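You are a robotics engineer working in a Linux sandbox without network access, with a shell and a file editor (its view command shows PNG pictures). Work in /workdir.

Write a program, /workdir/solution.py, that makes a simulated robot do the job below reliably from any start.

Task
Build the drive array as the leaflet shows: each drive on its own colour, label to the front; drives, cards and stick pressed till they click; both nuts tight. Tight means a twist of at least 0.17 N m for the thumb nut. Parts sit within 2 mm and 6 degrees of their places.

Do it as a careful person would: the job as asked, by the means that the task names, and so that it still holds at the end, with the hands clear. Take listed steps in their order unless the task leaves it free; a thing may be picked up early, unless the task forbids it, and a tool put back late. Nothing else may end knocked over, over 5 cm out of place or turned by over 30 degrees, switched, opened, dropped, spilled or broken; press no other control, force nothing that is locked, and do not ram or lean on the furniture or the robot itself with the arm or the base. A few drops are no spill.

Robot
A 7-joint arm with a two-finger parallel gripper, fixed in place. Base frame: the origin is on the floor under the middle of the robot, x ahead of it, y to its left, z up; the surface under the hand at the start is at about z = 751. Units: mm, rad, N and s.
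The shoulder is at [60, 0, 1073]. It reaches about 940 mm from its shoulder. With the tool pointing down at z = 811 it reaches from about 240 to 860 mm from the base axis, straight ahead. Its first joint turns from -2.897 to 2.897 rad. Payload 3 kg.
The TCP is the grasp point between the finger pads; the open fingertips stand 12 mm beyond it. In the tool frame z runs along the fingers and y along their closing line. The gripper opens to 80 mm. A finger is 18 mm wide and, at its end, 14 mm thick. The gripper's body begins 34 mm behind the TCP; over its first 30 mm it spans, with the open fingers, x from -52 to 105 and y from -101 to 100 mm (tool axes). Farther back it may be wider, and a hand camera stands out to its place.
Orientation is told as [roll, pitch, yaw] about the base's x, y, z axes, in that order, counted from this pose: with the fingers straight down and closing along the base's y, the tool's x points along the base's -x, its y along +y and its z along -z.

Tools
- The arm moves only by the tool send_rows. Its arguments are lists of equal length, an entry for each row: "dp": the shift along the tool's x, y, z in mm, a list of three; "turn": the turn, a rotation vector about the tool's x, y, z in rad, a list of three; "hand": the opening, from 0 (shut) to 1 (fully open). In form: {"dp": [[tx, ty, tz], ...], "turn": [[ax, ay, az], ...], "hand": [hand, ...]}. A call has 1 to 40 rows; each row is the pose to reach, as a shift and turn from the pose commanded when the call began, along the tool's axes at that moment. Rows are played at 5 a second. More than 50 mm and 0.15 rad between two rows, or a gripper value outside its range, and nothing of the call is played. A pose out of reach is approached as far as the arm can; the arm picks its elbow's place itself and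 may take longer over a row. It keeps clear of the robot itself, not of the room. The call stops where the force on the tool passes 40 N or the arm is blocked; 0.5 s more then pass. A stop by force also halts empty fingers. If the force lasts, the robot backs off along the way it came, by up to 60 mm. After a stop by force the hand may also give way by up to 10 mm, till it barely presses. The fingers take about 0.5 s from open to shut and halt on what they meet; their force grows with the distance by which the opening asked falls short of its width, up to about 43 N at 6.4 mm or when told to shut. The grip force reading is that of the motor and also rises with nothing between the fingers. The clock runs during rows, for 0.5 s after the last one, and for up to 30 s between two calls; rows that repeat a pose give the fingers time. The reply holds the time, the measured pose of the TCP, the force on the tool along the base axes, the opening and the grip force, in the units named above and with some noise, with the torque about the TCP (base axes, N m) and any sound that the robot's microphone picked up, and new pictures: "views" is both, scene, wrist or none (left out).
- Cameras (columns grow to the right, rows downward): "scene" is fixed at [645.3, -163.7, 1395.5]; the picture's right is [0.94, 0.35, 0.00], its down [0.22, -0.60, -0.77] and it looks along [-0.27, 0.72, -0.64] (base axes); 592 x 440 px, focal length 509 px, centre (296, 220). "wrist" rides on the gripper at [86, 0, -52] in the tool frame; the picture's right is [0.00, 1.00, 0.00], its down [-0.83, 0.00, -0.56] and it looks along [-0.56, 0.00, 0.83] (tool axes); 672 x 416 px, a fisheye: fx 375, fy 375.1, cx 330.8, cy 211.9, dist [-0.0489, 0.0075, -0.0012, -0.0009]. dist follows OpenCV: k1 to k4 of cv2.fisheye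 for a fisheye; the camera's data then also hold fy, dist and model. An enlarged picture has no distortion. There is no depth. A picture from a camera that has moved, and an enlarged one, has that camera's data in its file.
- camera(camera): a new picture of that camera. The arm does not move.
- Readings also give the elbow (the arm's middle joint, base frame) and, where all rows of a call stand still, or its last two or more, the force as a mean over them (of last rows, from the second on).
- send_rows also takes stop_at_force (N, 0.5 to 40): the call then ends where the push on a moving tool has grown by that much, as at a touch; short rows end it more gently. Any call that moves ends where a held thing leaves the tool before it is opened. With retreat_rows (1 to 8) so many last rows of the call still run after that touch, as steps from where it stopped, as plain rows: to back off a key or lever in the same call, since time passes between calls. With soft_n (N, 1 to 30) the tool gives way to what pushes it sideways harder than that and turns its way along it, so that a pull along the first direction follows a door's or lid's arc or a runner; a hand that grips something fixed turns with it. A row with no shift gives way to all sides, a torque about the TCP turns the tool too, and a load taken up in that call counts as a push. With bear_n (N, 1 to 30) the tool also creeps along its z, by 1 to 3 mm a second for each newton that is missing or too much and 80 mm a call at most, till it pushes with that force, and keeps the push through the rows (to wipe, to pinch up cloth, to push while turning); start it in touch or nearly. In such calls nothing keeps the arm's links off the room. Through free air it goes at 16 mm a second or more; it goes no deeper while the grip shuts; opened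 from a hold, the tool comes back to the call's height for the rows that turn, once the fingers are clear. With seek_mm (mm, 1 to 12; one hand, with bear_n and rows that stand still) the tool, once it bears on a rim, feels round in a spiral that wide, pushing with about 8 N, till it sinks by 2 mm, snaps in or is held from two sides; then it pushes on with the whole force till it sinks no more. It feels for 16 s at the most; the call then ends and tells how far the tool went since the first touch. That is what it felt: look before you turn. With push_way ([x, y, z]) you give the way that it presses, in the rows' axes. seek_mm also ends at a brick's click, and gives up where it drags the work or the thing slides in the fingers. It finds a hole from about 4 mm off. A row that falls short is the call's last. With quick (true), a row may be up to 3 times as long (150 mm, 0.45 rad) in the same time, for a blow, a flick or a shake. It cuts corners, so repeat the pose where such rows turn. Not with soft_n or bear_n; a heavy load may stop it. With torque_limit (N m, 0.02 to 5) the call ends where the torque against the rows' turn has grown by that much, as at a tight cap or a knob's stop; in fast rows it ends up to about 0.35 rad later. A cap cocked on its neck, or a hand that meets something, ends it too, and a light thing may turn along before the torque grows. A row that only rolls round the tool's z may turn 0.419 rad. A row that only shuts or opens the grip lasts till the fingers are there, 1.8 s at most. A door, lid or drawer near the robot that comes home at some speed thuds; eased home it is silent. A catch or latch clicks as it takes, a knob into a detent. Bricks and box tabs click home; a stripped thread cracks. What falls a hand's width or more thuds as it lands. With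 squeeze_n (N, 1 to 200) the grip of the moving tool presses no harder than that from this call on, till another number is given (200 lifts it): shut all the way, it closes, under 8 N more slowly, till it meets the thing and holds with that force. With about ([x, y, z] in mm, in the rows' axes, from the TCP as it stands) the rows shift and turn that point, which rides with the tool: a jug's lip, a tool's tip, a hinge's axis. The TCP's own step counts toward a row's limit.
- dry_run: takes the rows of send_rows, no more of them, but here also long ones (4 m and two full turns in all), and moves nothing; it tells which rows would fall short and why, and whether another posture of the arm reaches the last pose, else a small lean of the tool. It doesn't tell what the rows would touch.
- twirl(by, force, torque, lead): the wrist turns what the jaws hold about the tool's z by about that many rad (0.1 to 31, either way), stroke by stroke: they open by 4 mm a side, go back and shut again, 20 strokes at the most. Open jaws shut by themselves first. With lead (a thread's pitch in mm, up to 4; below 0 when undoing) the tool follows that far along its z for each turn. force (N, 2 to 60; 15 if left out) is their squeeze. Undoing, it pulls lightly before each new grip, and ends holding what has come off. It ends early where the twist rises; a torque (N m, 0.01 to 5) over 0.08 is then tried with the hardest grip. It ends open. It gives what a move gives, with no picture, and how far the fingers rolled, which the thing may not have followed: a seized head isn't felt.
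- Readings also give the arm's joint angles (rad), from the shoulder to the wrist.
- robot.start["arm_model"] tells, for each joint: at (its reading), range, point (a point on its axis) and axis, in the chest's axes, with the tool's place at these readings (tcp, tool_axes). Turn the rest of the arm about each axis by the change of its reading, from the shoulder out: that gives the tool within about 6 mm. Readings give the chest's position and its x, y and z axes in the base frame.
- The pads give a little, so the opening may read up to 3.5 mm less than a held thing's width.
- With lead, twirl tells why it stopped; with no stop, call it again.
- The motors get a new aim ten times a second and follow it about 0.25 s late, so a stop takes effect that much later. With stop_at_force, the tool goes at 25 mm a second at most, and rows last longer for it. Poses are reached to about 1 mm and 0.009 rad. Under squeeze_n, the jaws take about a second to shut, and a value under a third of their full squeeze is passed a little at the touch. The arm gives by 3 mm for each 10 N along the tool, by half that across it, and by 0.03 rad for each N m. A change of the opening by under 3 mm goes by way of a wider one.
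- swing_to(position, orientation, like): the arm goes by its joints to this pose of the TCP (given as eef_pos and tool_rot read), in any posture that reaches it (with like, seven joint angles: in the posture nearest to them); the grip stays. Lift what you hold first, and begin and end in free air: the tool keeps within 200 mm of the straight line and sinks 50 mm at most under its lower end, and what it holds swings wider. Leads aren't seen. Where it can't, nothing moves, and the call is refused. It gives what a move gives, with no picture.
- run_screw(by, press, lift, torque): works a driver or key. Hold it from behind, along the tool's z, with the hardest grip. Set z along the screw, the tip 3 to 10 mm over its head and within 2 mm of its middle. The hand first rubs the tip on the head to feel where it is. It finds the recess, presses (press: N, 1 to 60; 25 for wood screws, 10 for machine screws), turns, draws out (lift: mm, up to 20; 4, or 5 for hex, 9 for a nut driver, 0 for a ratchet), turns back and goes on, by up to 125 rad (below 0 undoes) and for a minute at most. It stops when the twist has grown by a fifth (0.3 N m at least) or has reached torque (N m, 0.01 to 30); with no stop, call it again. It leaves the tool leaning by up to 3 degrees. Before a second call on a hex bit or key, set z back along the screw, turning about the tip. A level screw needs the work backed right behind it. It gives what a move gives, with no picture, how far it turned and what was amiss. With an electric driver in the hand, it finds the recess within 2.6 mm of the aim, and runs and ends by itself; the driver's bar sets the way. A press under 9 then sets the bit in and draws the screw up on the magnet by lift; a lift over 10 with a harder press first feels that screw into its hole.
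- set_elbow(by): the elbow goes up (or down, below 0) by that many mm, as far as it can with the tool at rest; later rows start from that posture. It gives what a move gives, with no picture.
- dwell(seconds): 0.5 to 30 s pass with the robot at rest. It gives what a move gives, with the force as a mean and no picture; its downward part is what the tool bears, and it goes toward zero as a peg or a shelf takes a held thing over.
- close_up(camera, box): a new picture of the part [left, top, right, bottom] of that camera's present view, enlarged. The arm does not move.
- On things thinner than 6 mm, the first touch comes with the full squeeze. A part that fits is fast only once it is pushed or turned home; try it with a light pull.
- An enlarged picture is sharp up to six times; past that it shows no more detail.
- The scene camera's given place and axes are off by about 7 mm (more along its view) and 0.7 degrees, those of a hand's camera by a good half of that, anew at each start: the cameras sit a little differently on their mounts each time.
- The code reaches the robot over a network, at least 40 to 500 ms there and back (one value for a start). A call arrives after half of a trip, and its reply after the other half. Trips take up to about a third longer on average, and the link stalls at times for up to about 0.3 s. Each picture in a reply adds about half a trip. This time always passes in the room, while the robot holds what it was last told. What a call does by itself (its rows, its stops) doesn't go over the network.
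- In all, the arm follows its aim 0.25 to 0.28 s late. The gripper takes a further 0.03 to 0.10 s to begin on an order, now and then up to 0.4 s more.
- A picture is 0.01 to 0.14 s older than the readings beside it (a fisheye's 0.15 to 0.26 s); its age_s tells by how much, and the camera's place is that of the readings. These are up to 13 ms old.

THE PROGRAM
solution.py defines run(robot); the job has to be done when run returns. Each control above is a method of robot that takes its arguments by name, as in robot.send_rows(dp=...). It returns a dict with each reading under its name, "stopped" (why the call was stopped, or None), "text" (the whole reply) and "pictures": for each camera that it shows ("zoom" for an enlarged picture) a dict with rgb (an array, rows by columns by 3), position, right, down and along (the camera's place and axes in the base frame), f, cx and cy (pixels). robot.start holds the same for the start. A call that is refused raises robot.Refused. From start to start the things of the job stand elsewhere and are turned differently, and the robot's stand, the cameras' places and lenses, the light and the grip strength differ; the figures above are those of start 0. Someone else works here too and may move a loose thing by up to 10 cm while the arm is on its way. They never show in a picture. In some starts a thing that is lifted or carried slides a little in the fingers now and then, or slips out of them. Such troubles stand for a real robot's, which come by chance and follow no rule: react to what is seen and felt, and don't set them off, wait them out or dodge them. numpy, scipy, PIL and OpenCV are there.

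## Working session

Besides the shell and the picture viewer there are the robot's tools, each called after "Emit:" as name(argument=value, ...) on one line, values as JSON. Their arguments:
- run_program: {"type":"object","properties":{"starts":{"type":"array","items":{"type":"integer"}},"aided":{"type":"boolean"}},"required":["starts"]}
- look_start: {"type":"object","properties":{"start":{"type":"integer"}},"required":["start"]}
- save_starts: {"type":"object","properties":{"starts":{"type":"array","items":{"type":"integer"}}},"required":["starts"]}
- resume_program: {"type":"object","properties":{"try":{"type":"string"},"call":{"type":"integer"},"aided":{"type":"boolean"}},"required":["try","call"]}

Start 0 reads:
t: 0.0
eef_pos: [182.8, 350.5, 1049.0]
tool_rot: [0.0, 0.0, 0.0]
contact_force: [0.5, 0.2, -0.3]
wrist_torque: [0.01, 0.02, -0.03]
opening: 80.0
grip_force: 0.0
joint angles: [1.23, -0.524, 0.003, 2.648, 0.002, 1.016, 1.232]
elbow: [34.1, -81.8, 1389.0]
chest position: [-0.0, -0.1, 1073.1]
chest axes: [[1.0, 0.0, 0.0], [0.0, 1.0, 0.0], [0.0, 0.0, 1.0]]
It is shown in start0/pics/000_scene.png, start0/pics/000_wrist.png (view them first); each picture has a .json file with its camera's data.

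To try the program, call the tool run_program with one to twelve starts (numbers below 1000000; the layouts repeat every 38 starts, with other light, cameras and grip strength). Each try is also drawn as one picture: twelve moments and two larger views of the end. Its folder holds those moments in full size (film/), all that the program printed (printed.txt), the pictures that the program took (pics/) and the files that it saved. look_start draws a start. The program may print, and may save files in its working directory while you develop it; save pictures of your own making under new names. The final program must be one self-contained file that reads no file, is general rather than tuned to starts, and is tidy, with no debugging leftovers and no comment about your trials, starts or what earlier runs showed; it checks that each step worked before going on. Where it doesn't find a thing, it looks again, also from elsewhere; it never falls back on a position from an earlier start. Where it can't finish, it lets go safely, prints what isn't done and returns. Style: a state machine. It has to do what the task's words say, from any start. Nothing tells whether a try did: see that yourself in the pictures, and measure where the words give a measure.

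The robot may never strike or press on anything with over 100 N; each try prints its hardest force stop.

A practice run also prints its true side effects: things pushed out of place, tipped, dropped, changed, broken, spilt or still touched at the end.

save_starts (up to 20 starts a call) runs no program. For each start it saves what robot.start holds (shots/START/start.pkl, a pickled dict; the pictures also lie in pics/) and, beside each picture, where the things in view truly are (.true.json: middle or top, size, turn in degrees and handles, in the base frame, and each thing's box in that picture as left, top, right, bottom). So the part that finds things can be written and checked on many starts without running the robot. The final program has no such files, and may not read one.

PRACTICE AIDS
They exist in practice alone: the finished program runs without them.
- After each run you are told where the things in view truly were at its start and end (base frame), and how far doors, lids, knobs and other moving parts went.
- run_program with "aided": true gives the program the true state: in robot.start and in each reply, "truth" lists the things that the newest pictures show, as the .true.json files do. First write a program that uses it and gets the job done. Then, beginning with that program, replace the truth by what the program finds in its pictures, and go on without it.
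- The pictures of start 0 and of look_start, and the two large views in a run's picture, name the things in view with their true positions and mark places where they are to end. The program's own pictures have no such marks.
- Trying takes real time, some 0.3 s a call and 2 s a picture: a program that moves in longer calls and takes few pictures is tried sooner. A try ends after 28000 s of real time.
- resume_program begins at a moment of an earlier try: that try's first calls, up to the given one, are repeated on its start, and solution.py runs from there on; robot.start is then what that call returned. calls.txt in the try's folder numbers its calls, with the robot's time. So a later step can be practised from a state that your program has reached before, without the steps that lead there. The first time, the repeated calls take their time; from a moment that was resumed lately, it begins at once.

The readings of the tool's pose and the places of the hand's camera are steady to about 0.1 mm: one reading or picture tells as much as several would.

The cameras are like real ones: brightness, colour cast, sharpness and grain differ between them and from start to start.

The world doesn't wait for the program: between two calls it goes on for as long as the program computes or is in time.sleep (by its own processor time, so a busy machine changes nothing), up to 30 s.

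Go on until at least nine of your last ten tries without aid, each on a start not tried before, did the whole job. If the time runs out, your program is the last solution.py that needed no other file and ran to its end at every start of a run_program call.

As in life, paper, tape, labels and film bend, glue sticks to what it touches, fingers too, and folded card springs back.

```bash
cd /workdir; ls -laR . | head -50; cat start0/pics/*.json; nproc; free -g; python3 -c "import cv2, numpy, scipy; print(cv2.__version__, numpy.__version__, scipy.__version__)"
```

```text
.:
total 16
drwxr-xr-x  4 agent agent 4096 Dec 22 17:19 .
drwxr-xr-x 22 root  root  4096 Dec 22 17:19 ..
drwxr-xr-x  2 agent agent 4096 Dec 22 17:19 pics
drwxr-xr-x  3 agent agent 4096 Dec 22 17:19 start0

./pics:
total 8
drwxr-xr-x 2 agent agent 4096 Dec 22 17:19 .
drwxr-xr-x 4 agent agent 4096 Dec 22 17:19 ..

./start0:
total 12
drwxr-xr-x 3 agent agent 4096 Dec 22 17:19 .
drwxr-xr-x 4 agent agent 4096 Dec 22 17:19 ..
drwxr-xr-x 2 agent agent 4096 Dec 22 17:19 pics

./start0/pics:
total 796
drwxr-xr-x 2 agent agent   4096 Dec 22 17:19 .
drwxr-xr-x 3 agent agent   4096 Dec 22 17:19 ..
-rw-r--r-- 1 agent agent    194 Jan  1  1970 000_scene.json
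-rw-r--r-- 1 agent agent 404614 Jan  1  1970 000_scene.png
-rw-r--r-- 1 agent agent    271 Jan  1  1970 000_wrist.json
-rw-r--r-- 1 agent agent 389945 Jan  1  1970 000_wrist.png
{"position": [645.3, -163.7, 1395.5], "right": [0.9369, 0.3496, 0.0], "down": [0.2223, -0.5958, -0.7717], "along": [-0.2698, 0.723, -0.6359], "f": 509.3, "cx": 296.0, "cy": 220.0, "age_s": 0.08}{"position": [96.0, 350.6, 1100.9], "right": [0.0006, 1.0, -0.0011], "down": [0.8273, 0.0001, 0.5616], "along": [0.5616, -0.0012, -0.8273], "f": 375.0, "cx": 330.8, "cy": 211.9, "fy": 375.1, "dist": [-0.0489, 0.0075, -0.0012, -0.0009], "model": "fisheye", "age_s": 0.216}2
               total        used        free      shared  buff/cache   available
Mem:               3           0           3           0           0           3
Swap:              0           0           0
4.12.0 2.3.5 1.16.1
```

View /workdir/start0/pics/000_scene.png

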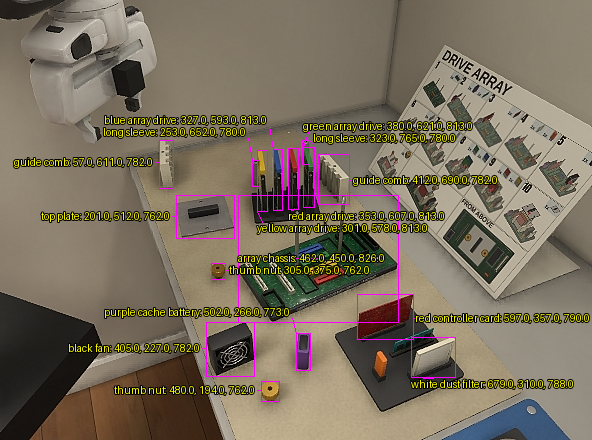

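View /workdir/start0/pics/000_wrist.png

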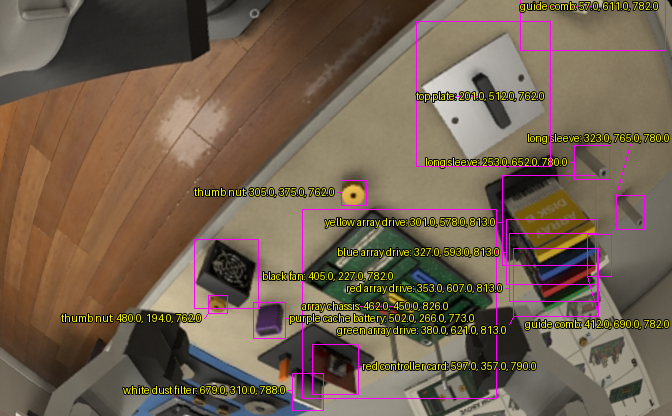

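Emit:
save_starts(starts=[0,1,2,3,4,5,6,7,8,9,10,11,12,13,14,15,16,17,18,19])

```text
shots/0: start.pkl, pics/000_scene.true.json, pics/000_wrist.true.json
shots/1: start.pkl, pics/000_scene.true.json, pics/000_wrist.true.json
shots/2: start.pkl, pics/000_scene.true.json, pics/000_wrist.true.json
shots/3: start.pkl, pics/000_scene.true.json, pics/000_wrist.true.json
shots/4: start.pkl, pics/000_scene.true.json, pics/000_wrist.true.json
shots/5: start.pkl, pics/000_scene.true.json, pics/000_wrist.true.json
shots/6: start.pkl, pics/000_scene.true.json, pics/000_wrist.true.json
shots/7: start.pkl, pics/000_scene.true.json, pics/000_wrist.true.json
shots/8: start.pkl, pics/000_scene.true.json, pics/000_wrist.true.json
shots/9: start.pkl, pics/000_scene.true.json, pics/000_wrist.true.json
shots/10: start.pkl, pics/000_scene.true.json, pics/000_wrist.true.json
shots/11: start.pkl, pics/000_scene.true.json, pics/000_wrist.true.json
shots/12: start.pkl, pics/000_scene.true.json, pics/000_wrist.true.json
shots/13: start.pkl, pics/000_scene.true.json, pics/000_wrist.true.json
shots/14: start.pkl, pics/000_scene.true.json, pics/000_wrist.true.json
shots/15: start.pkl, pics/000_scene.true.json, pics/000_wrist.true.json
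shots/16: start.pkl, pics/000_scene.true.json, pics/000_wrist.true.json
shots/17: start.pkl, pics/000_scene.true.json, pics/000_wrist.true.json
shots/18: start.pkl, pics/000_scene.true.json, pics/000_wrist.true.json
shots/19: start.pkl, pics/000_scene.true.json, pics/000_wrist.true.json
```

```bash
cd /workdir; ls shots/0 shots/0/pics; cat shots/0/pics/000_scene.true.json; echo; python3 -c "
import pickle
d=pickle.load(open('shots/0/start.pkl','rb'))
for k,v in d.items():
    if k=='pictures':
        for c,p in v.items(): print(c,{a:(b if a!='rgb' else b.shape) for a,b in p.items()})
    else: print(k,v)
"
```

```text
shots/0:
pics
start.pkl

shots/0/pics:
000_scene.json
000_scene.png
000_scene.true.json
000_wrist.json
000_wrist.png
000_wrist.true.json
{"time_s": 0.0, "things": [{"name": "array chassis", "centre": [462.0, 450.0, 826.0], "size": [250.0, 132.0, 148.0], "yaw": 50.0, "tilt": 0, "foot_top_z": [752.0, 900.0], "box": [238, 195, 398, 322]}, {"name": "guide comb", "centre": [57.0, 611.0, 782.0], "size": [20.0, 96.0, 60.0], "yaw": -148.0, "tilt": 0, "foot_top_z": [752.0, 812.0], "box": [159, 140, 173, 188]}, {"name": "long sleeve", "centre": [323.0, 765.0, 780.0], "size": [15.0, 15.0, 57.0], "yaw": -59.0, "tilt": 0, "foot_top_z": [752.0, 809.0], "box": [302, 140, 309, 164]}, {"name": "guide comb", "centre": [412.0, 690.0, 782.0], "size": [20.0, 96.0, 60.0], "yaw": 44.0, "tilt": 0, "foot_top_z": [752.0, 812.0], "box": [318, 154, 349, 204]}, {"name": "long sleeve", "centre": [253.0, 652.0, 780.0], "size": [15.0, 15.0, 57.0], "yaw": 103.0, "tilt": 0, "foot_top_z": [752.0, 809.0], "box": [252, 160, 259, 186]}, {"name": "top plate", "centre": [201.0, 512.0, 762.0], "size": [106.0, 100.0, 20.0], "yaw": -53.0, "tilt": 0, "foot_top_z": [752.0, 772.0], "box": [176, 195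, 234, 238]}, {"name": "black fan", "centre": [405.0, 227.0, 782.0], "size": [25.0, 60.0, 60.0], "yaw": -41.0, "tilt": 0, "foot_top_z": [752.0, 812.0], "box": [206, 322, 254, 376]}, {"name": "white dust filter", "centre": [679.0, 310.0, 788.0], "size": [6.0, 60.0, 60.0], "yaw": -45.0, "tilt": 0, "foot_top_z": [758.0, 818.0], "box": [411, 337, 455, 377]}, {"name": "purple cache battery", "centre": [502.0, 266.0, 773.0], "size": [18.0, 34.0, 42.0], "yaw": 16.0, "tilt": 0, "foot_top_z": [752.0, 794.0], "box": [296, 333, 310, 370]}, {"name": "red array drive", "centre": [353.0, 607.0, 813.0], "size": [70.0, 10.0, 110.0], "yaw": -61.0, "tilt": 0, "foot_top_z": [758.0, 868.0], "box": [288, 148, 298, 209]}, {"name": "yellow array drive", "centre": [301.0, 578.0, 813.0], "size": [70.0, 10.0, 110.0], "yaw": -61.0, "tilt": 0, "foot_top_z": [758.0, 868.0], "box": [257, 150, 267, 211]}, {"name": "green array drive", "centre": [380.0, 621.0, 813.0], "size": [70.0, 10.0, 110.0], "yaw": -61.0, "tilt": 0, "foot_top_z": [758.0, 868.0], "box": [303, 147, 314, 207]}, {"name": "blue array drive", "centre": [327.0, 593.0, 813.0], "size": [70.0, 10.0, 110.0], "yaw": -61.0, "tilt": 0, "foot_top_z": [758.0, 868.0], "box": [273, 149, 282, 210]}, {"name": "thumb nut", "centre": [480.0, 194.0, 762.0], "size": [24.0, 24.0, 20.0], "yaw": -153.0, "tilt": 0, "foot_top_z": [752.0, 772.0], "box": [261, 381, 279, 401]}, {"name": "thumb nut", "centre": [305.0, 375.0, 762.0], "size": [24.0, 24.0, 20.0], "yaw": 141.0, "tilt": 0, "foot_top_z": [752.0, 772.0], "box": [211, 263, 225, 279]}, {"name": "red controller card", "centre": [597.0, 357.0, 790.0], "size": [10.0, 92.0, 64.0], "yaw": -45.0, "tilt": 2, "foot_top_z": [758.0, 822.0], "box": [357, 294, 413, 339]}]}
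stopped None
text t: 0.0
eef_pos: [182.8, 350.5, 1049.0]
tool_rot: [0.0, 0.0, 0.0]
contact_force: [0.5, 0.2, -0.3]
wrist_torque: [0.01, 0.02, -0.03]
opening: 80.0
grip_force: 0.0
joint angles: [1.23, -0.524, 0.003, 2.648, 0.002, 1.016, 1.232]
elbow: [34.1, -81.8, 1389.0]
chest position: [-0.0, -0.1, 1073.1]
chest axes: [[1.0, 0.0, 0.0], [0.0, 1.0, 0.0], [0.0, 0.0, 1.0]]
t 0.0
eef_pos [182.8, 350.5, 1049.0]
tool_rot [0.0, 0.0, 0.0]
contact_force [0.5, 0.2, -0.3]
wrist_torque [0.01, 0.02, -0.03]
opening 80.0
grip_force 0.0
joint angles [1.23, -0.524, 0.003, 2.648, 0.002, 1.016, 1.232]
elbow [34.1, -81.8, 1389.0]
chest position [-0.0, -0.1, 1073.1]
chest axes [[1.0, 0.0, 0.0], [0.0, 1.0, 0.0], [0.0, 0.0, 1.0]]
scene {'position': array([ 645.3, -163.7, 1395.5]), 'right': array([0.9369, 0.3496, 0.    ]), 'down': array([ 0.2223, -0.5958, -0.7717]), 'along': array([-0.2698,  0.723 , -0.6359]), 'f': 509.3, 'cx': 296.0, 'cy': 220.0, 'age_s': 0.08, 'rgb': (440, 592, 3)}
wrist {'position': array([  96. ,  350.6, 1100.9]), 'right': array([ 6.0e-04,  1.0e+00, -1.1e-03]), 'down': array([8.273e-01, 1.000e-04, 5.616e-01]), 'along': array([ 0.5616, -0.0012, -0.8273]), 'f': 375.0, 'cx': 330.8, 'cy': 211.9, 'fy': 375.1, 'dist': array([-0.0489,  0.0075, -0.0012, -0.0009]), 'model': 'fisheye', 'age_s': 0.216, 'rgb': (416, 672, 3)}
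arm_model {'at': [1.23098, -0.52342, 0.00297, 2.64836, 0.00175, 1.01665, 1.23255], 'range': [[-2.86234, 2.86234], [-1.72788, 1.72788], [-2.86234, 2.86234], [0.10472, 3.03687], [-2.86234, 2.86234], [-0.57596, 3.12414], [-3.64774, 2.07694]], 'point': [[60.0, 0.0, 0.0], [60.0, 0.0, 0.0], [7.4, -148.9, 273.7], [30.9, -81.5, 314.9], [153.5, 267.6, 183.0], [153.5, 267.6, 183.0], [182.7, 350.6, 76.0]], 'axis': [[0.0, 0.0, 1.0], [-0.9428, 0.3333, 0.0], [-0.1666, -0.4713, 0.8661], [-0.9437, 0.3309, -0.0015], [0.2821, 0.8022, -0.5262], [-0.9434, 0.3317, 0.0], [0.0, 0.0, -1.0]], 'slides': [False, False, False, False, False, False, False], 'tcp': [182.7, 350.6, -24.0], 'tool_axes': [[-1.0, 0.0, 0.0], [0.0, 1.0, 0.0], [0.0, 0.0, -1.0]]}
```

Emit:
save_starts(starts=[20,21,22,23,24,25,26,27,28,29,30,31,32,33,34,35,36,37])

```text
shots/20: start.pkl, pics/000_scene.true.json, pics/000_wrist.true.json
shots/21: start.pkl, pics/000_scene.true.json, pics/000_wrist.true.json
shots/22: start.pkl, pics/000_scene.true.json, pics/000_wrist.true.json
shots/23: start.pkl, pics/000_scene.true.json, pics/000_wrist.true.json
shots/24: start.pkl, pics/000_scene.true.json, pics/000_wrist.true.json
shots/25: start.pkl, pics/000_scene.true.json, pics/000_wrist.true.json
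shots/26: start.pkl, pics/000_scene.true.json, pics/000_wrist.true.json
shots/27: start.pkl, pics/000_scene.true.json, pics/000_wrist.true.json
shots/28: start.pkl, pics/000_scene.true.json, pics/000_wrist.true.json
shots/29: start.pkl, pics/000_scene.true.json, pics/000_wrist.true.json
shots/30: start.pkl, pics/000_scene.true.json, pics/000_wrist.true.json
shots/31: start.pkl, pics/000_scene.true.json, pics/000_wrist.true.json
shots/32: start.pkl, pics/000_scene.true.json, pics/000_wrist.true.json
shots/33: start.pkl, pics/000_scene.true.json, pics/000_wrist.true.json
shots/34: start.pkl, pics/000_scene.true.json, pics/000_wrist.true.json
shots/35: start.pkl, pics/000_scene.true.json, pics/000_wrist.true.json
shots/36: start.pkl, pics/000_scene.true.json, pics/000_wrist.true.json
shots/37: start.pkl, pics/000_scene.true.json, pics/000_wrist.true.json
```

```bash
cd /workdir; mkdir -p tmp; python3 -c "
import pickle, numpy as np, cv2
for g in range(3):
    ims=[]
    for s in range(g*12,g*12+12):
        d=pickle.load(open(f'shots/{s}/start.pkl','rb'))
        im=d['pictures']['scene']['rgb'][:,:,::-1].copy()
        cv2.putText(im,str(s),(10,30),0,1,(0,255,255),2)
        ims.append(im)
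    m=np.vstack([np.hstack(ims[i*3:i*3+3]) for i in range(4)])
    cv2.imwrite(f'tmp/m{g}.jpg',m)
for s in range(38):
    d=pickle.load(open(f'shots/{s}/start.pkl','rb'))
    print(s,d['eef_pos'],d['tool_rot'],d['chest position'],d['pictures']['scene']['position'],d['pictures']['scene']['f'],d['pictures']['wrist']['f'],d['pictures']['wrist']['position'])
"
```

```text
0 [182.8, 350.5, 1049.0] [0.0, 0.0, 0.0] [-0.0, -0.1, 1073.1] [ 645.3 -163.7 1395.5] 509.3 375.0 [  96.   350.6 1100.9]
1 [343.6, 442.1, 1096.2] [0.0, 0.0, 0.0] [-0.1, 0.2, 1073.0] [ 556.1 -635.6 1631.5] 604.4 375.0 [ 257.4  442.4 1148.7]
2 [471.0, -116.5, 1057.3] [0.0, 0.0, 0.0] [0.1, 0.1, 1072.9] [ 431.5 -786.1 1662.8] 604.4 375.0 [ 384.2 -115.9 1109.3]
3 [232.2, 317.4, 998.4] [0.0, 0.0, 0.0] [0.0, -0.1, 1073.2] [ 769.   -68.6 1383.9] 472.7 375.0 [ 145.6  317.9 1050.4]
4 [183.4, 450.5, 1017.0] [0.0, 0.0, 0.0] [0.0, -0.0, 1073.0] [ 432.1  -82.8 1625.4] 452.4 375.0 [  96.6  451.1 1069.2]
5 [408.8, -239.2, 1032.0] [0.0, 0.0, 0.002] [-0.0, 0.0, 1072.9] [ 202.3  138.5 1788.7] 525.4 375.0 [ 322.7 -239.9 1084.1]
6 [404.1, -158.0, 1075.2] [0.0, 0.0, 0.0] [0.0, 0.2, 1073.1] [  -6.4 -392.6 1360.5] 539.0 375.0 [ 317.9 -158.4 1127.3]
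7 [501.5, -100.7, 1041.8] [0.0, 0.0, 0.0] [0.1, -0.0, 1073.1] [  30.6 -590.1 1570.7] 431.4 375.0 [ 415.4 -101.1 1093.7]
8 [404.6, 203.6, 1063.3] [0.0, 0.0, 0.0] [0.1, 0.1, 1073.0] [ -39.7  412.7 1739. ] 440.2 375.0 [ 318.1  204.2 1115.6]
9 [429.4, 235.0, 1089.9] [0.0, 0.0, 0.0] [0.1, 0.1, 1072.8] [ 452.8 -592.1 1620.6] 604.4 375.0 [ 342.8  235.8 1142.1]
10 [-13.0, 490.3, 1042.3] [0.0, 0.0, 0.0] [0.1, 0.0, 1073.0] [ 528.5 -504.  1717. ] 604.4 375.0 [ -99.   490.7 1094.4]
11 [398.3, 98.6, 1095.6] [0.0, 0.0, 0.0] [0.0, -0.0, 1073.1] [ 451.5 -550.6 1384.5] 506.3 375.0 [ 312.5   99.2 1147.8]
12 [79.0, 453.9, 1026.6] [0.0, 0.0, 0.0] [0.1, 0.0, 1073.1] [ 662.2 -152.6 1523.7] 507.4 375.0 [  -7.1  454.6 1078.9]
13 [470.0, 259.6, 1092.7] [0.0, 0.0, 0.0] [0.2, 0.1, 1073.0] [ 383.2 -245.6 1472.5] 506.2 375.0 [ 383.2  259.2 1144.9]
14 [188.1, 362.7, 1045.5] [0.0, 0.0, 0.002] [-0.0, 0.0, 1073.0] [ 243.3 -296.8 1582.9] 488.5 375.0 [ 101.1  362.4 1097.6]
15 [38.4, 495.0, 994.4] [0.0, 0.0, 0.0] [0.2, 0.1, 1072.9] [ 585.1 -255.8 1419.7] 528.6 375.0 [ -47.3  495.4 1046.4]
16 [66.3, 390.8, 1046.5] [0.0, 0.0, 0.0] [-0.1, 0.0, 1073.0] [ 499.7   55.2 1620.3] 412.9 375.0 [ -19.8  390.1 1098.8]
17 [369.7, 314.3, 1021.6] [0.0, 0.0, 0.0] [0.0, 0.1, 1073.0] [ 107.1 -595.  1509.7] 533.3 375.0 [ 283.9  314.5 1073.9]
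18 [226.2, 319.6, 1053.5] [0.0, 0.0, 0.0] [-0.1, -0.1, 1072.8] [ -43.1 -741.1 1779.7] 604.4 375.0 [ 139.8  320.1 1105.6]
19 [67.7, 540.7, 1043.7] [0.002, 0.0, 0.0] [0.0, -0.1, 1073.0] [ 446.4 -218.3 1549.9] 573.6 375.0 [ -19.5  540.8 1095.9]
20 [410.4, 380.7, 1013.3] [0.0, 0.0, 0.0] [-0.1, -0.0, 1072.9] [  13.3 -878.1 1604.5] 604.4 375.0 [ 323.   380.4 1065.5]
21 [456.1, 126.4, 1016.8] [0.0, 0.0, 0.0] [0.1, 0.0, 1073.0] [ -38.1  233.2 1798. ] 469.1 375.0 [ 370.3  126.1 1069. ]
22 [226.9, 434.3, 1063.8] [0.0, 0.0, 0.0] [-0.0, 0.0, 1073.0] [ 624.2 -247.  1414. ] 540.9 375.0 [ 140.1  433.9 1115.9]
23 [195.1, -433.5, 1097.8] [0.0, 0.0, 0.0] [0.0, 0.1, 1073.0] [ 335.9  -28.6 1818.7] 514.5 375.0 [ 108.9 -434.  1149.9]
24 [553.6, 59.0, 1079.0] [0.0, 0.0, 0.0] [-0.1, -0.1, 1073.0] [ -56.8  260.6 2126.5] 604.4 375.0 [ 467.4   59.7 1131.1]
25 [472.5, 110.1, 1044.5] [0.0, 0.0, 0.0] [-0.1, -0.1, 1073.0] [  79.  -457.4 1605.3] 513.9 375.0 [ 386.1  109.8 1096.7]
26 [154.4, 430.1, 1023.9] [0.0, 0.0, 0.0] [0.1, 0.1, 1073.0] [ 609.3  -62.2 1570.2] 478.0 375.0 [  68.4  430.4 1076.1]
27 [399.4, -55.4, 1099.2] [0.0, 0.0, 0.0] [0.1, -0.2, 1073.0] [ 274.3  219.6 1811.4] 537.5 375.0 [ 313.1  -56.  1151.5]
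28 [136.4, 505.4, 1043.1] [0.0, 0.0, 0.0] [-0.1, -0.1, 1072.9] [ 539.6 -211.5 1572. ] 528.1 375.0 [  49.7  504.8 1095. ]
29 [136.5, 371.1, 1026.4] [0.0, 0.0, 0.0] [0.2, 0.0, 1073.0] [ 667.6 -262.5 1363.3] 495.9 375.0 [  50.6  371.4 1078.6]
30 [352.9, 434.5, 1063.7] [0.0, 0.0, 0.0] [-0.0, -0.1, 1073.1] [ 475.9 -334.6 1548.8] 550.5 375.0 [ 265.8  434.3 1116.1]
31 [503.6, 58.1, 1004.0] [0.0, 0.0, 0.0] [-0.1, -0.1, 1073.2] [  89.1  344.6 1778.3] 496.9 375.0 [ 417.2   57.5 1056.3]
32 [356.8, -205.8, 1029.3] [0.0, 0.0, 0.0] [-0.2, -0.0, 1073.0] [ 130.8  257.  1734.6] 449.8 375.0 [ 269.9 -205.6 1081.3]
33 [255.9, 462.6, 1102.6] [0.0, 0.0, 0.0] [-0.2, -0.0, 1073.0] [ 665.7  -56.8 1506.7] 510.7 375.0 [ 169.1  462.4 1154.8]
34 [77.8, 402.7, 1085.2] [0.002, 0.002, 0.0] [0.0, -0.2, 1072.9] [ 315.8 -185.9 1507.5] 539.2 375.0 [  -8.   402.5 1137.2]
35 [351.7, 435.6, 1078.4] [0.0, 0.0, 0.0] [-0.0, 0.1, 1072.8] [ 522.4 -209.5 1576.1] 473.2 375.0 [ 264.9  435.  1130.6]
36 [375.7, 107.4, 1097.8] [0.0, 0.0, 0.0] [-0.0, 0.0, 1073.1] [ 844.8 -558.4 1554.8] 604.4 375.0 [ 289.8  108.1 1149.9]
37 [460.7, 58.8, 1013.2] [0.0, 0.0, 0.0] [0.1, 0.3, 1073.1] [ -84.9  358.1 2141.8] 604.4 375.0 [ 374.9   58.9 1065.6]
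```

View /workdir/tmp/m0.jpg

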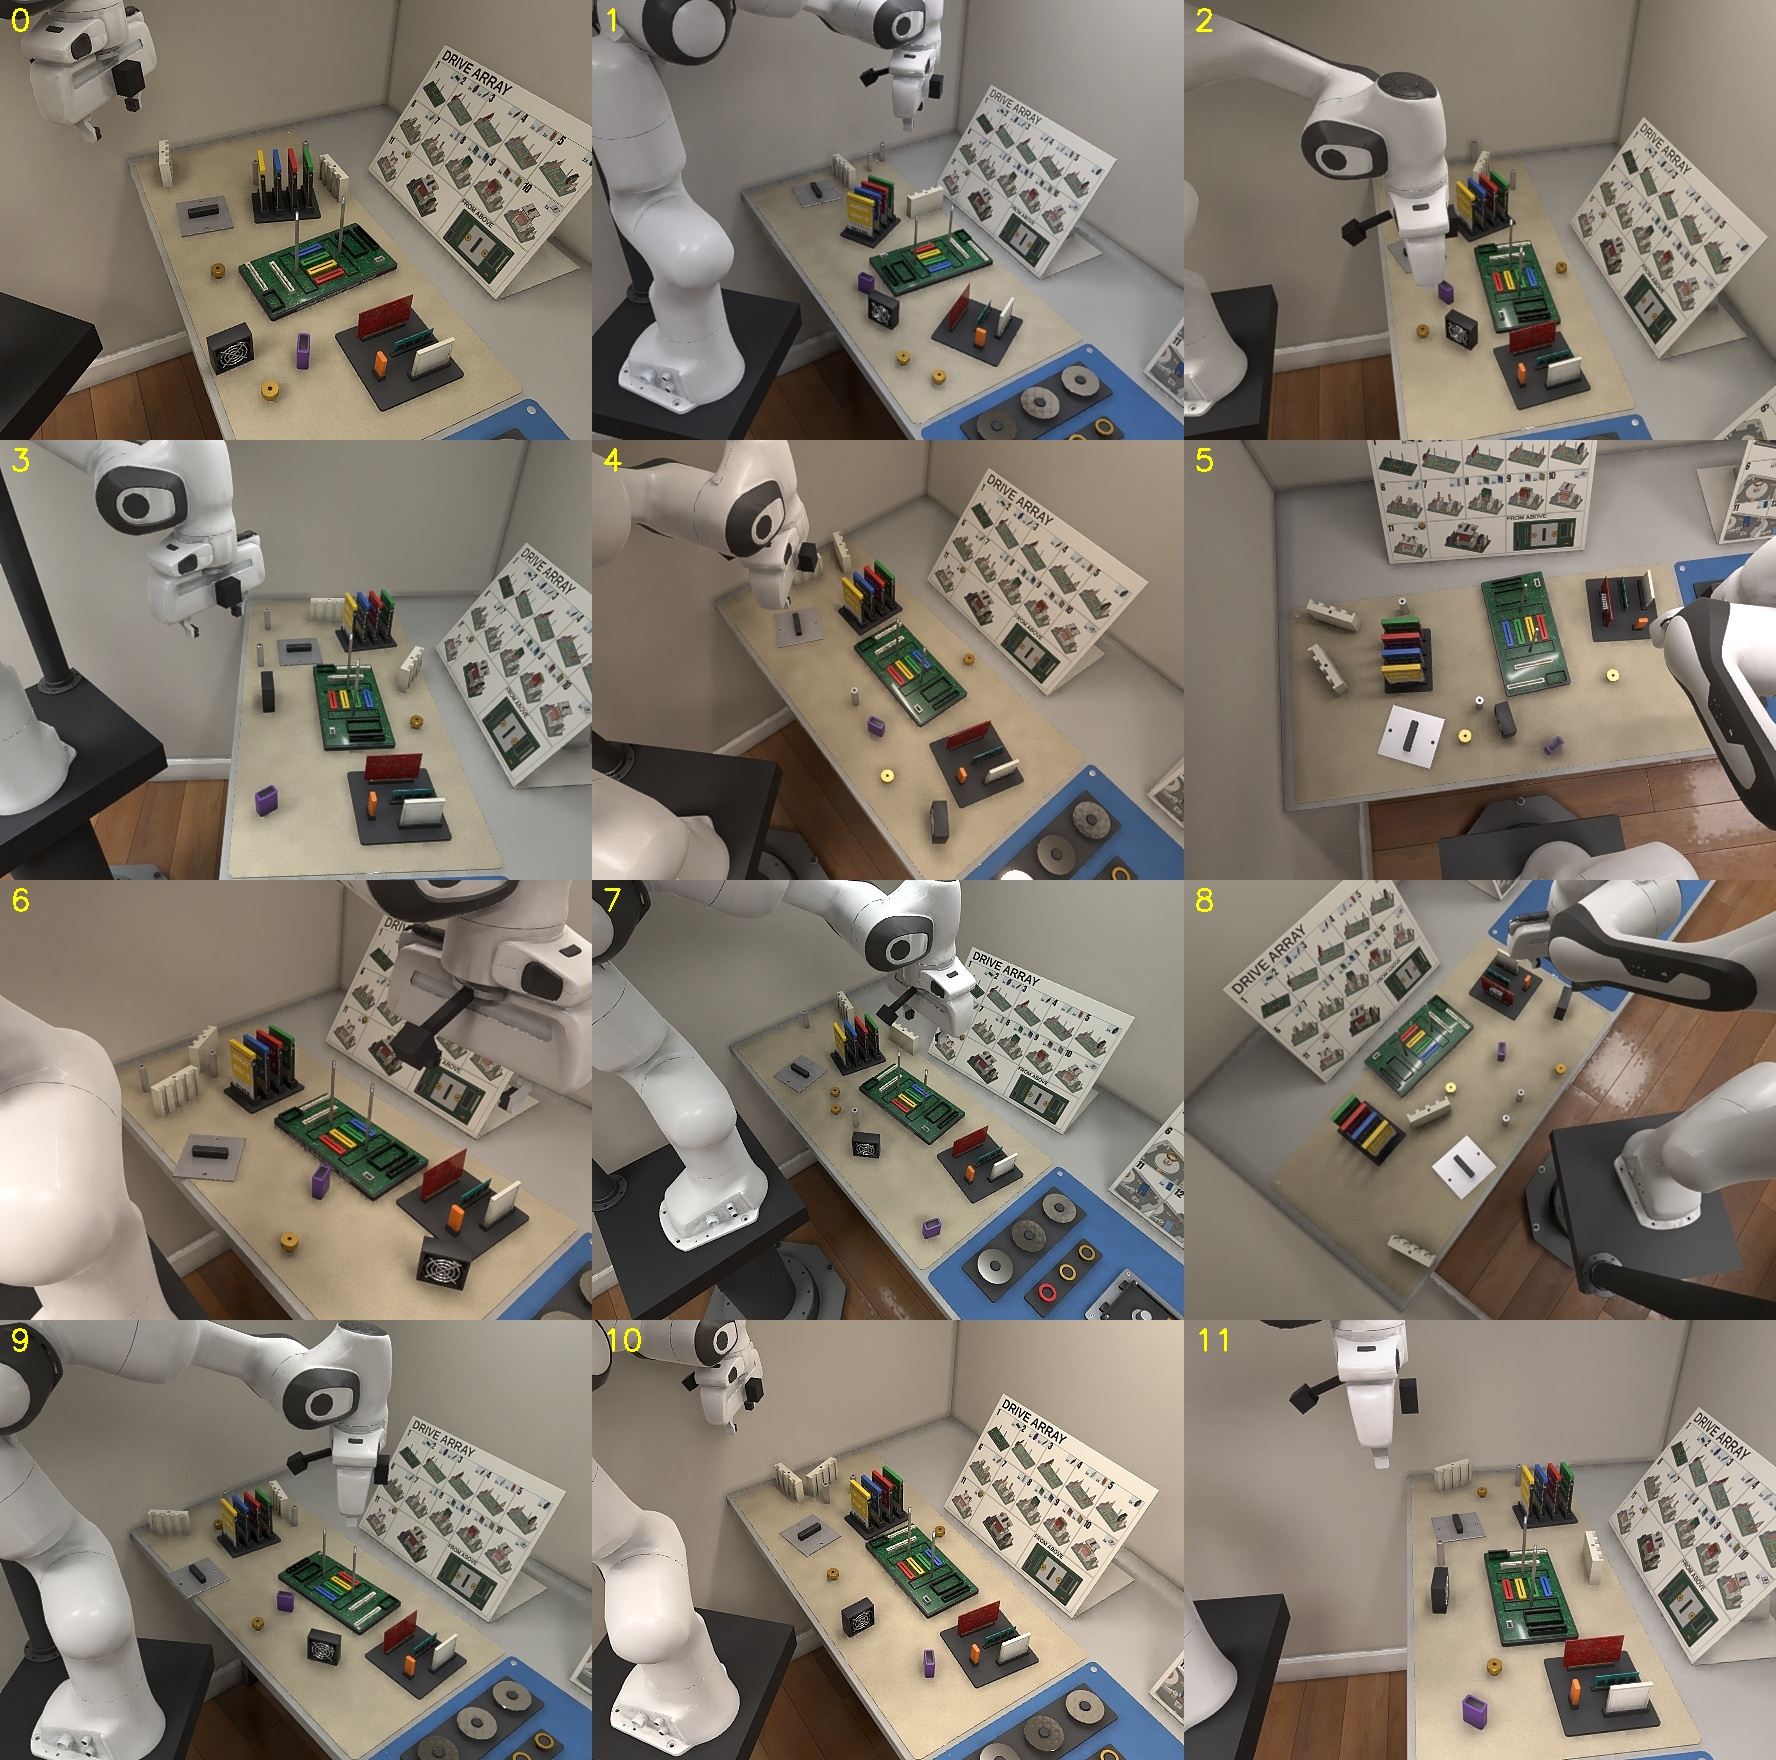

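```bash
cd /workdir; cat > solution.py <<'EOF'
import numpy as np
def run(robot):
    print(robot.start.keys())
    for t in robot.start.get('truth',[]): print(t)
    for box in ([370,40,592,300],[410,55,510,130],[480,85,592,180],[385,95,485,170],[450,130,570,220],[370,140,470,220],[430,190,530,290],[235,190,400,325],[330,285,470,415],[245,135,355,230]):
        r=robot.close_up(camera='scene',box=box)
        print(r['text'], {k:(v if k!='rgb' else v.shape) for k,v in r['pictures']['zoom'].items()})
    print([m for m in dir(robot) if not m.startswith('_')])
EOF
```

```text
(no output)
```

Emit:
run_program(starts=[0], aided=true)

```text
start 0: the program ran to its end; ended at 2 s after 10 calls; force stops 0; side effects: none; picture: runs/003_start0/film.png
truly, at the start (base frame, mm): array chassis middle [462.0, 450.0, 826.0], turned 50.0 degrees; guide comb middle [57.0, 611.0, 782.0], turned -148.0 degrees; long sleeve middle [323.0, 765.0, 780.0], turned -59.0 degrees; guide comb middle [412.0, 690.0, 782.0], turned 44.0 degrees; long sleeve middle [253.0, 652.0, 780.0], turned 103.0 degrees; top plate middle [201.0, 512.0, 762.0], turned -53.0 degrees; black fan middle [405.0, 227.0, 782.0], turned -41.0 degrees; white dust filter middle [679.0, 310.0, 788.0], turned -45.0 degrees; purple cache battery middle [502.0, 266.0, 773.0], turned 16.0 degrees; red array drive middle [353.0, 607.0, 813.0], turned -61.0 degrees; yellow array drive middle [301.0, 578.0, 813.0], turned -61.0 degrees; green array drive middle [380.0, 621.0, 813.0], turned -61.0 degrees; blue array drive middle [327.0, 593.0, 813.0], turned -61.0 degrees; thumb nut middle [480.0, 194.0, 762.0], turned -153.0 degrees; thumb nut middle [305.0, 375.0, 762.0], turned 141.0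 degrees; red controller card middle [597.0, 357.0, 790.0], turned -45.0 degrees
truly, at the end (base frame, mm): array chassis middle [462.0, 450.0, 826.0], turned 50.0 degrees; guide comb middle [57.0, 611.0, 782.0], turned -148.0 degrees; long sleeve middle [323.0, 765.0, 780.0], turned -59.0 degrees; guide comb middle [412.0, 690.0, 782.0], turned 44.0 degrees; long sleeve middle [253.0, 652.0, 780.0], turned 103.0 degrees; top plate middle [201.0, 512.0, 762.0], turned -53.0 degrees; black fan middle [405.0, 227.0, 782.0], turned -41.0 degrees; white dust filter middle [679.0, 310.0, 788.0], turned -45.0 degrees; purple cache battery middle [502.0, 266.0, 773.0], turned 16.0 degrees; red array drive middle [353.0, 607.0, 813.0], turned -61.0 degrees; yellow array drive middle [301.0, 578.0, 813.0], turned -61.0 degrees; green array drive middle [380.0, 621.0, 813.0], turned -61.0 degrees; blue array drive middle [327.0, 593.0, 813.0], turned -61.0 degrees; thumb nut middle [480.0, 194.0, 762.0], turned -153.0 degrees; thumb nut middle [305.0, 375.0, 762.0], turned 141.0 degrees; red controller card middle [597.0, 357.0, 790.0], turned -45.0 degrees
': 2987.8, 'cx': -666.1, 'cy': 968.0, 'age_s': 0.064, 'rgb': (440, 592, 3)}
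4.63 times; it has an f, cx and cy of its own {'position': array([ 645.3, -163.7, 1395.5]), 'right': array([0.9369, 0.3496, 0.    ]), 'down': array([ 0.2223, -0.5958, -0.7717]), 'along': array([-0.2698,  0.723 , -0.6359]), 'f': 2358.8, 'cx': -778.9, 'cy': 625.3, 'age_s': 0.1, 'rgb': (440, 592, 3)}
5.87 times; it has an f, cx and cy of its own {'position': array([ 645.3, -163.7, 1395.5]), 'right': array([0.9369, 0.3496, 0.    ]), 'down': array([ 0.2223, -0.5958, -0.7717]), 'along': array([-0.2698,  0.723 , -0.6359]), 'f': 2987.8, 'cx': -519.5, 'cy': 733.3, 'age_s': 0.081, 'rgb': (440, 592, 3)}
4.89 times; it has an f, cx and cy of its own {'position': array([ 645.3, -163.7, 1395.5]), 'right': array([0.9369, 0.3496, 0.    ]), 'down': array([ 0.2223, -0.5958, -0.7717]), 'along': array([-0.2698,  0.723 , -0.6359]), 'f': 2489.8, 'cx': -750.2, 'cy': 440.0, 'age_s': 0.051, 'rgb': (440, 592, 3)}
5.50 times; it has an f, cx and cy of its own {'position': array([ 645.3, -163.7, 1395.5]), 'right': array([0.9369, 0.3496, 0.    ]), 'down': array([ 0.2223, -0.5958, -0.7717]), 'along': array([-0.2698,  0.723 , -0.6359]), 'f': 2801.1, 'cx': -386.0, 'cy': 440.0, 'age_s': 0.098, 'rgb': (440, 592, 3)}
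4.40 times; it has an f, cx and cy of its own {'position': array([ 645.3, -163.7, 1395.5]), 'right': array([0.9369, 0.3496, 0.    ]), 'down': array([ 0.2223, -0.5958, -0.7717]), 'along': array([-0.2698,  0.723 , -0.6359]), 'f': 2240.9, 'cx': -513.6, 'cy': 132.0, 'age_s': 0.068, 'rgb': (440, 592, 3)}
3.26 times; it has an f, cx and cy of its own {'position': array([ 645.3, -163.7, 1395.5]), 'right': array([0.9369, 0.3496, 0.    ]), 'down': array([ 0.2223, -0.5958, -0.7717]), 'along': array([-0.2698,  0.723 , -0.6359]), 'f': 1659.9, 'cx': 225.9, 'cy': 97.8, 'age_s': 0.048, 'rgb': (440, 592, 3)}
3.38 times; it has an f, cx and cy of its own {'position': array([ 645.3, -163.7, 1395.5]), 'right': array([0.9369, 0.3496, 0.    ]), 'down': array([ 0.2223, -0.5958, -0.7717]), 'along': array([-0.2698,  0.723 , -0.6359]), 'f': 1723.7, 'cx': -56.0, 'cy': -220.0, 'age_s': 0.095, 'rgb': (440, 592, 3)}
4.63 times; it has an f, cx and cy of its own {'position': array([ 645.3, -163.7, 1395.5]), 'right': array([0.9369, 0.3496, 0.    ]), 'down': array([ 0.2223, -0.5958, -0.7717]), 'along': array([-0.2698,  0.723 , -0.6359]), 'f': 2358.8, 'cx': 277.5, 'cy': 393.7, 'age_s': 0.065, 'rgb': (440, 592, 3)}
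['Refused', 'start']
```

```bash
cd /workdir; ls runs/003_start0 runs/003_start0/pics; cat runs/003_start0/calls.txt; head -c 1500 runs/003_start0/printed.txt; python3 -c "
import cv2,glob,numpy as np
fs=sorted(glob.glob('runs/003_start0/pics/*zoom*.png'))
ims=[cv2.imread(f) for f in fs]
print(fs)
cv2.imwrite('tmp/a.png',np.vstack([np.hstack(ims[1:4]),np.hstack(ims[4:7]),np.hstack(ims[7:10])]))
"
```

```text
runs/003_start0:
calls.txt
film
film.png
pics
printed.txt
solution.py

runs/003_start0/pics:
000_scene.json
000_scene.png
000_wrist.json
000_wrist.png
001_zoom.json
001_zoom.png
002_zoom.json
002_zoom.png
003_zoom.json
003_zoom.png
004_zoom.json
004_zoom.png
005_zoom.json
005_zoom.png
006_zoom.json
006_zoom.png
007_zoom.json
007_zoom.png
008_zoom.json
008_zoom.png
009_zoom.json
009_zoom.png
010_zoom.json
010_zoom.png
1 0.1 s close_up
2 0.2 s close_up
3 0.4 s close_up
4 0.6 s close_up
5 0.8 s close_up
6 0.9 s close_up
7 1.1 s close_up
8 1.3 s close_up
9 1.5 s close_up
10 1.6 s close_up
dict_keys(['stopped', 'text', 't', 'eef_pos', 'tool_rot', 'contact_force', 'wrist_torque', 'opening', 'grip_force', 'joint angles', 'elbow', 'chest position', 'chest axes', 'truth', 'pictures', 'arm_model'])
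{'name': 'array chassis', 'centre': [462.0, 450.0, 826.0], 'size': [250.0, 132.0, 148.0], 'yaw': 50.0, 'tilt': 0, 'foot_top_z': [752.0, 900.0]}
{'name': 'guide comb', 'centre': [57.0, 611.0, 782.0], 'size': [20.0, 96.0, 60.0], 'yaw': -148.0, 'tilt': 0, 'foot_top_z': [752.0, 812.0]}
{'name': 'long sleeve', 'centre': [323.0, 765.0, 780.0], 'size': [15.0, 15.0, 57.0], 'yaw': -59.0, 'tilt': 0, 'foot_top_z': [752.0, 809.0]}
{'name': 'guide comb', 'centre': [412.0, 690.0, 782.0], 'size': [20.0, 96.0, 60.0], 'yaw': 44.0, 'tilt': 0, 'foot_top_z': [752.0, 812.0]}
{'name': 'long sleeve', 'centre': [253.0, 652.0, 780.0], 'size': [15.0, 15.0, 57.0], 'yaw': 103.0, 'tilt': 0, 'foot_top_z': [752.0, 809.0]}
{'name': 'top plate', 'centre': [201.0, 512.0, 762.0], 'size': [106.0, 100.0, 20.0], 'yaw': -53.0, 'tilt': 0, 'foot_top_z': [752.0, 772.0]}
{'name': 'black fan', 'centre': [405.0, 227.0, 782.0], 'size': [25.0, 60.0, 60.0], 'yaw': -41.0, 'tilt': 0, 'foot_top_z': [752.0, 812.0]}
{'name': 'white dust filter', 'centre': [679.0, 310.0, 788.0], 'size': [6.0, 60.0, 60.0], 'yaw': -45.0, 'tilt': 0, 'foot_top_z': [758.0, 818.0]}
{'name': 'purple cache battery', 'centre': [502.0, 266.0, 773.0], 'size': [18.0, 34.0, 42.0], 'yaw': 16.0, 'tilt': 0, 'foot_top_z': [752.0, 794.0]}
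{'name': 'red array ['runs/003_start0/pics/001_zoom.png', 'runs/003_start0/pics/002_zoom.png', 'runs/003_start0/pics/003_zoom.png', 'runs/003_start0/pics/004_zoom.png', 'runs/003_start0/pics/005_zoom.png', 'runs/003_start0/pics/006_zoom.png', 'runs/003_start0/pics/007_zoom.png', 'runs/003_start0/pics/008_zoom.png', 'runs/003_start0/pics/009_zoom.png', 'runs/003_start0/pics/010_zoom.png']
```

View /workdir/tmp/a.png

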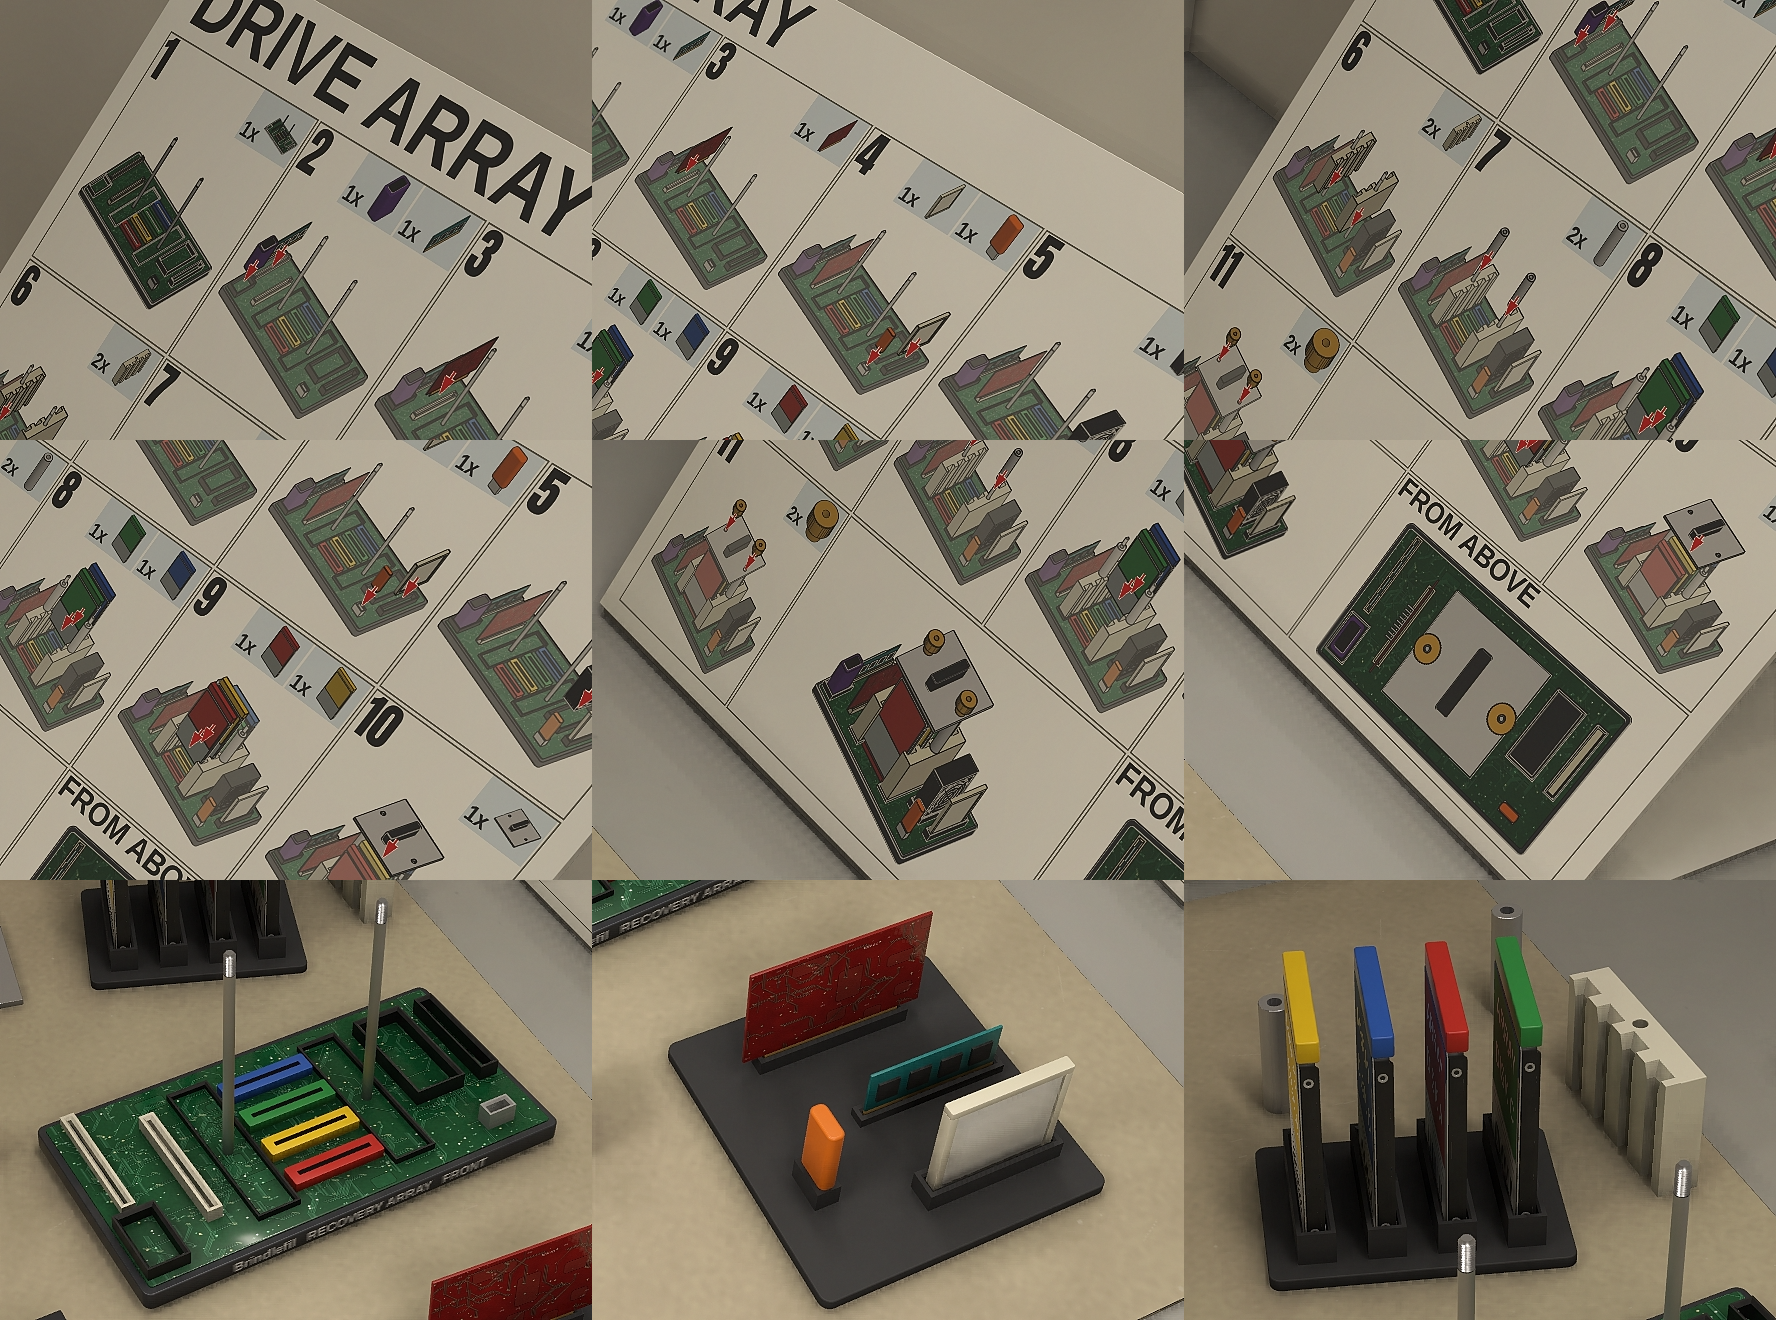

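Emit:
look_start(start=5)

```text
t: 0.0
eef_pos: [408.8, -239.2, 1032.0]
tool_rot: [0.0, 0.0, 0.002]
contact_force: [-0.3, 0.5, 0.2]
wrist_torque: [-0.03, 0.01, 0.0]
opening: 80.0
grip_force: 0.1
joint angles: [0.326, -0.518, -0.885, 2.508, -0.463, 1.03, -0.239]
elbow: [-24.5, -95.1, 1374.0]
chest position: [-0.0, 0.0, 1072.9]
chest axes: [[1.0, 0.0004, 0.0], [-0.0004, 1.0, 0.0], [0.0, 0.0, 1.0]]
pictures: runs/004_start5/pics/000_scene.png, runs/004_start5/pics/000_wrist.png
```

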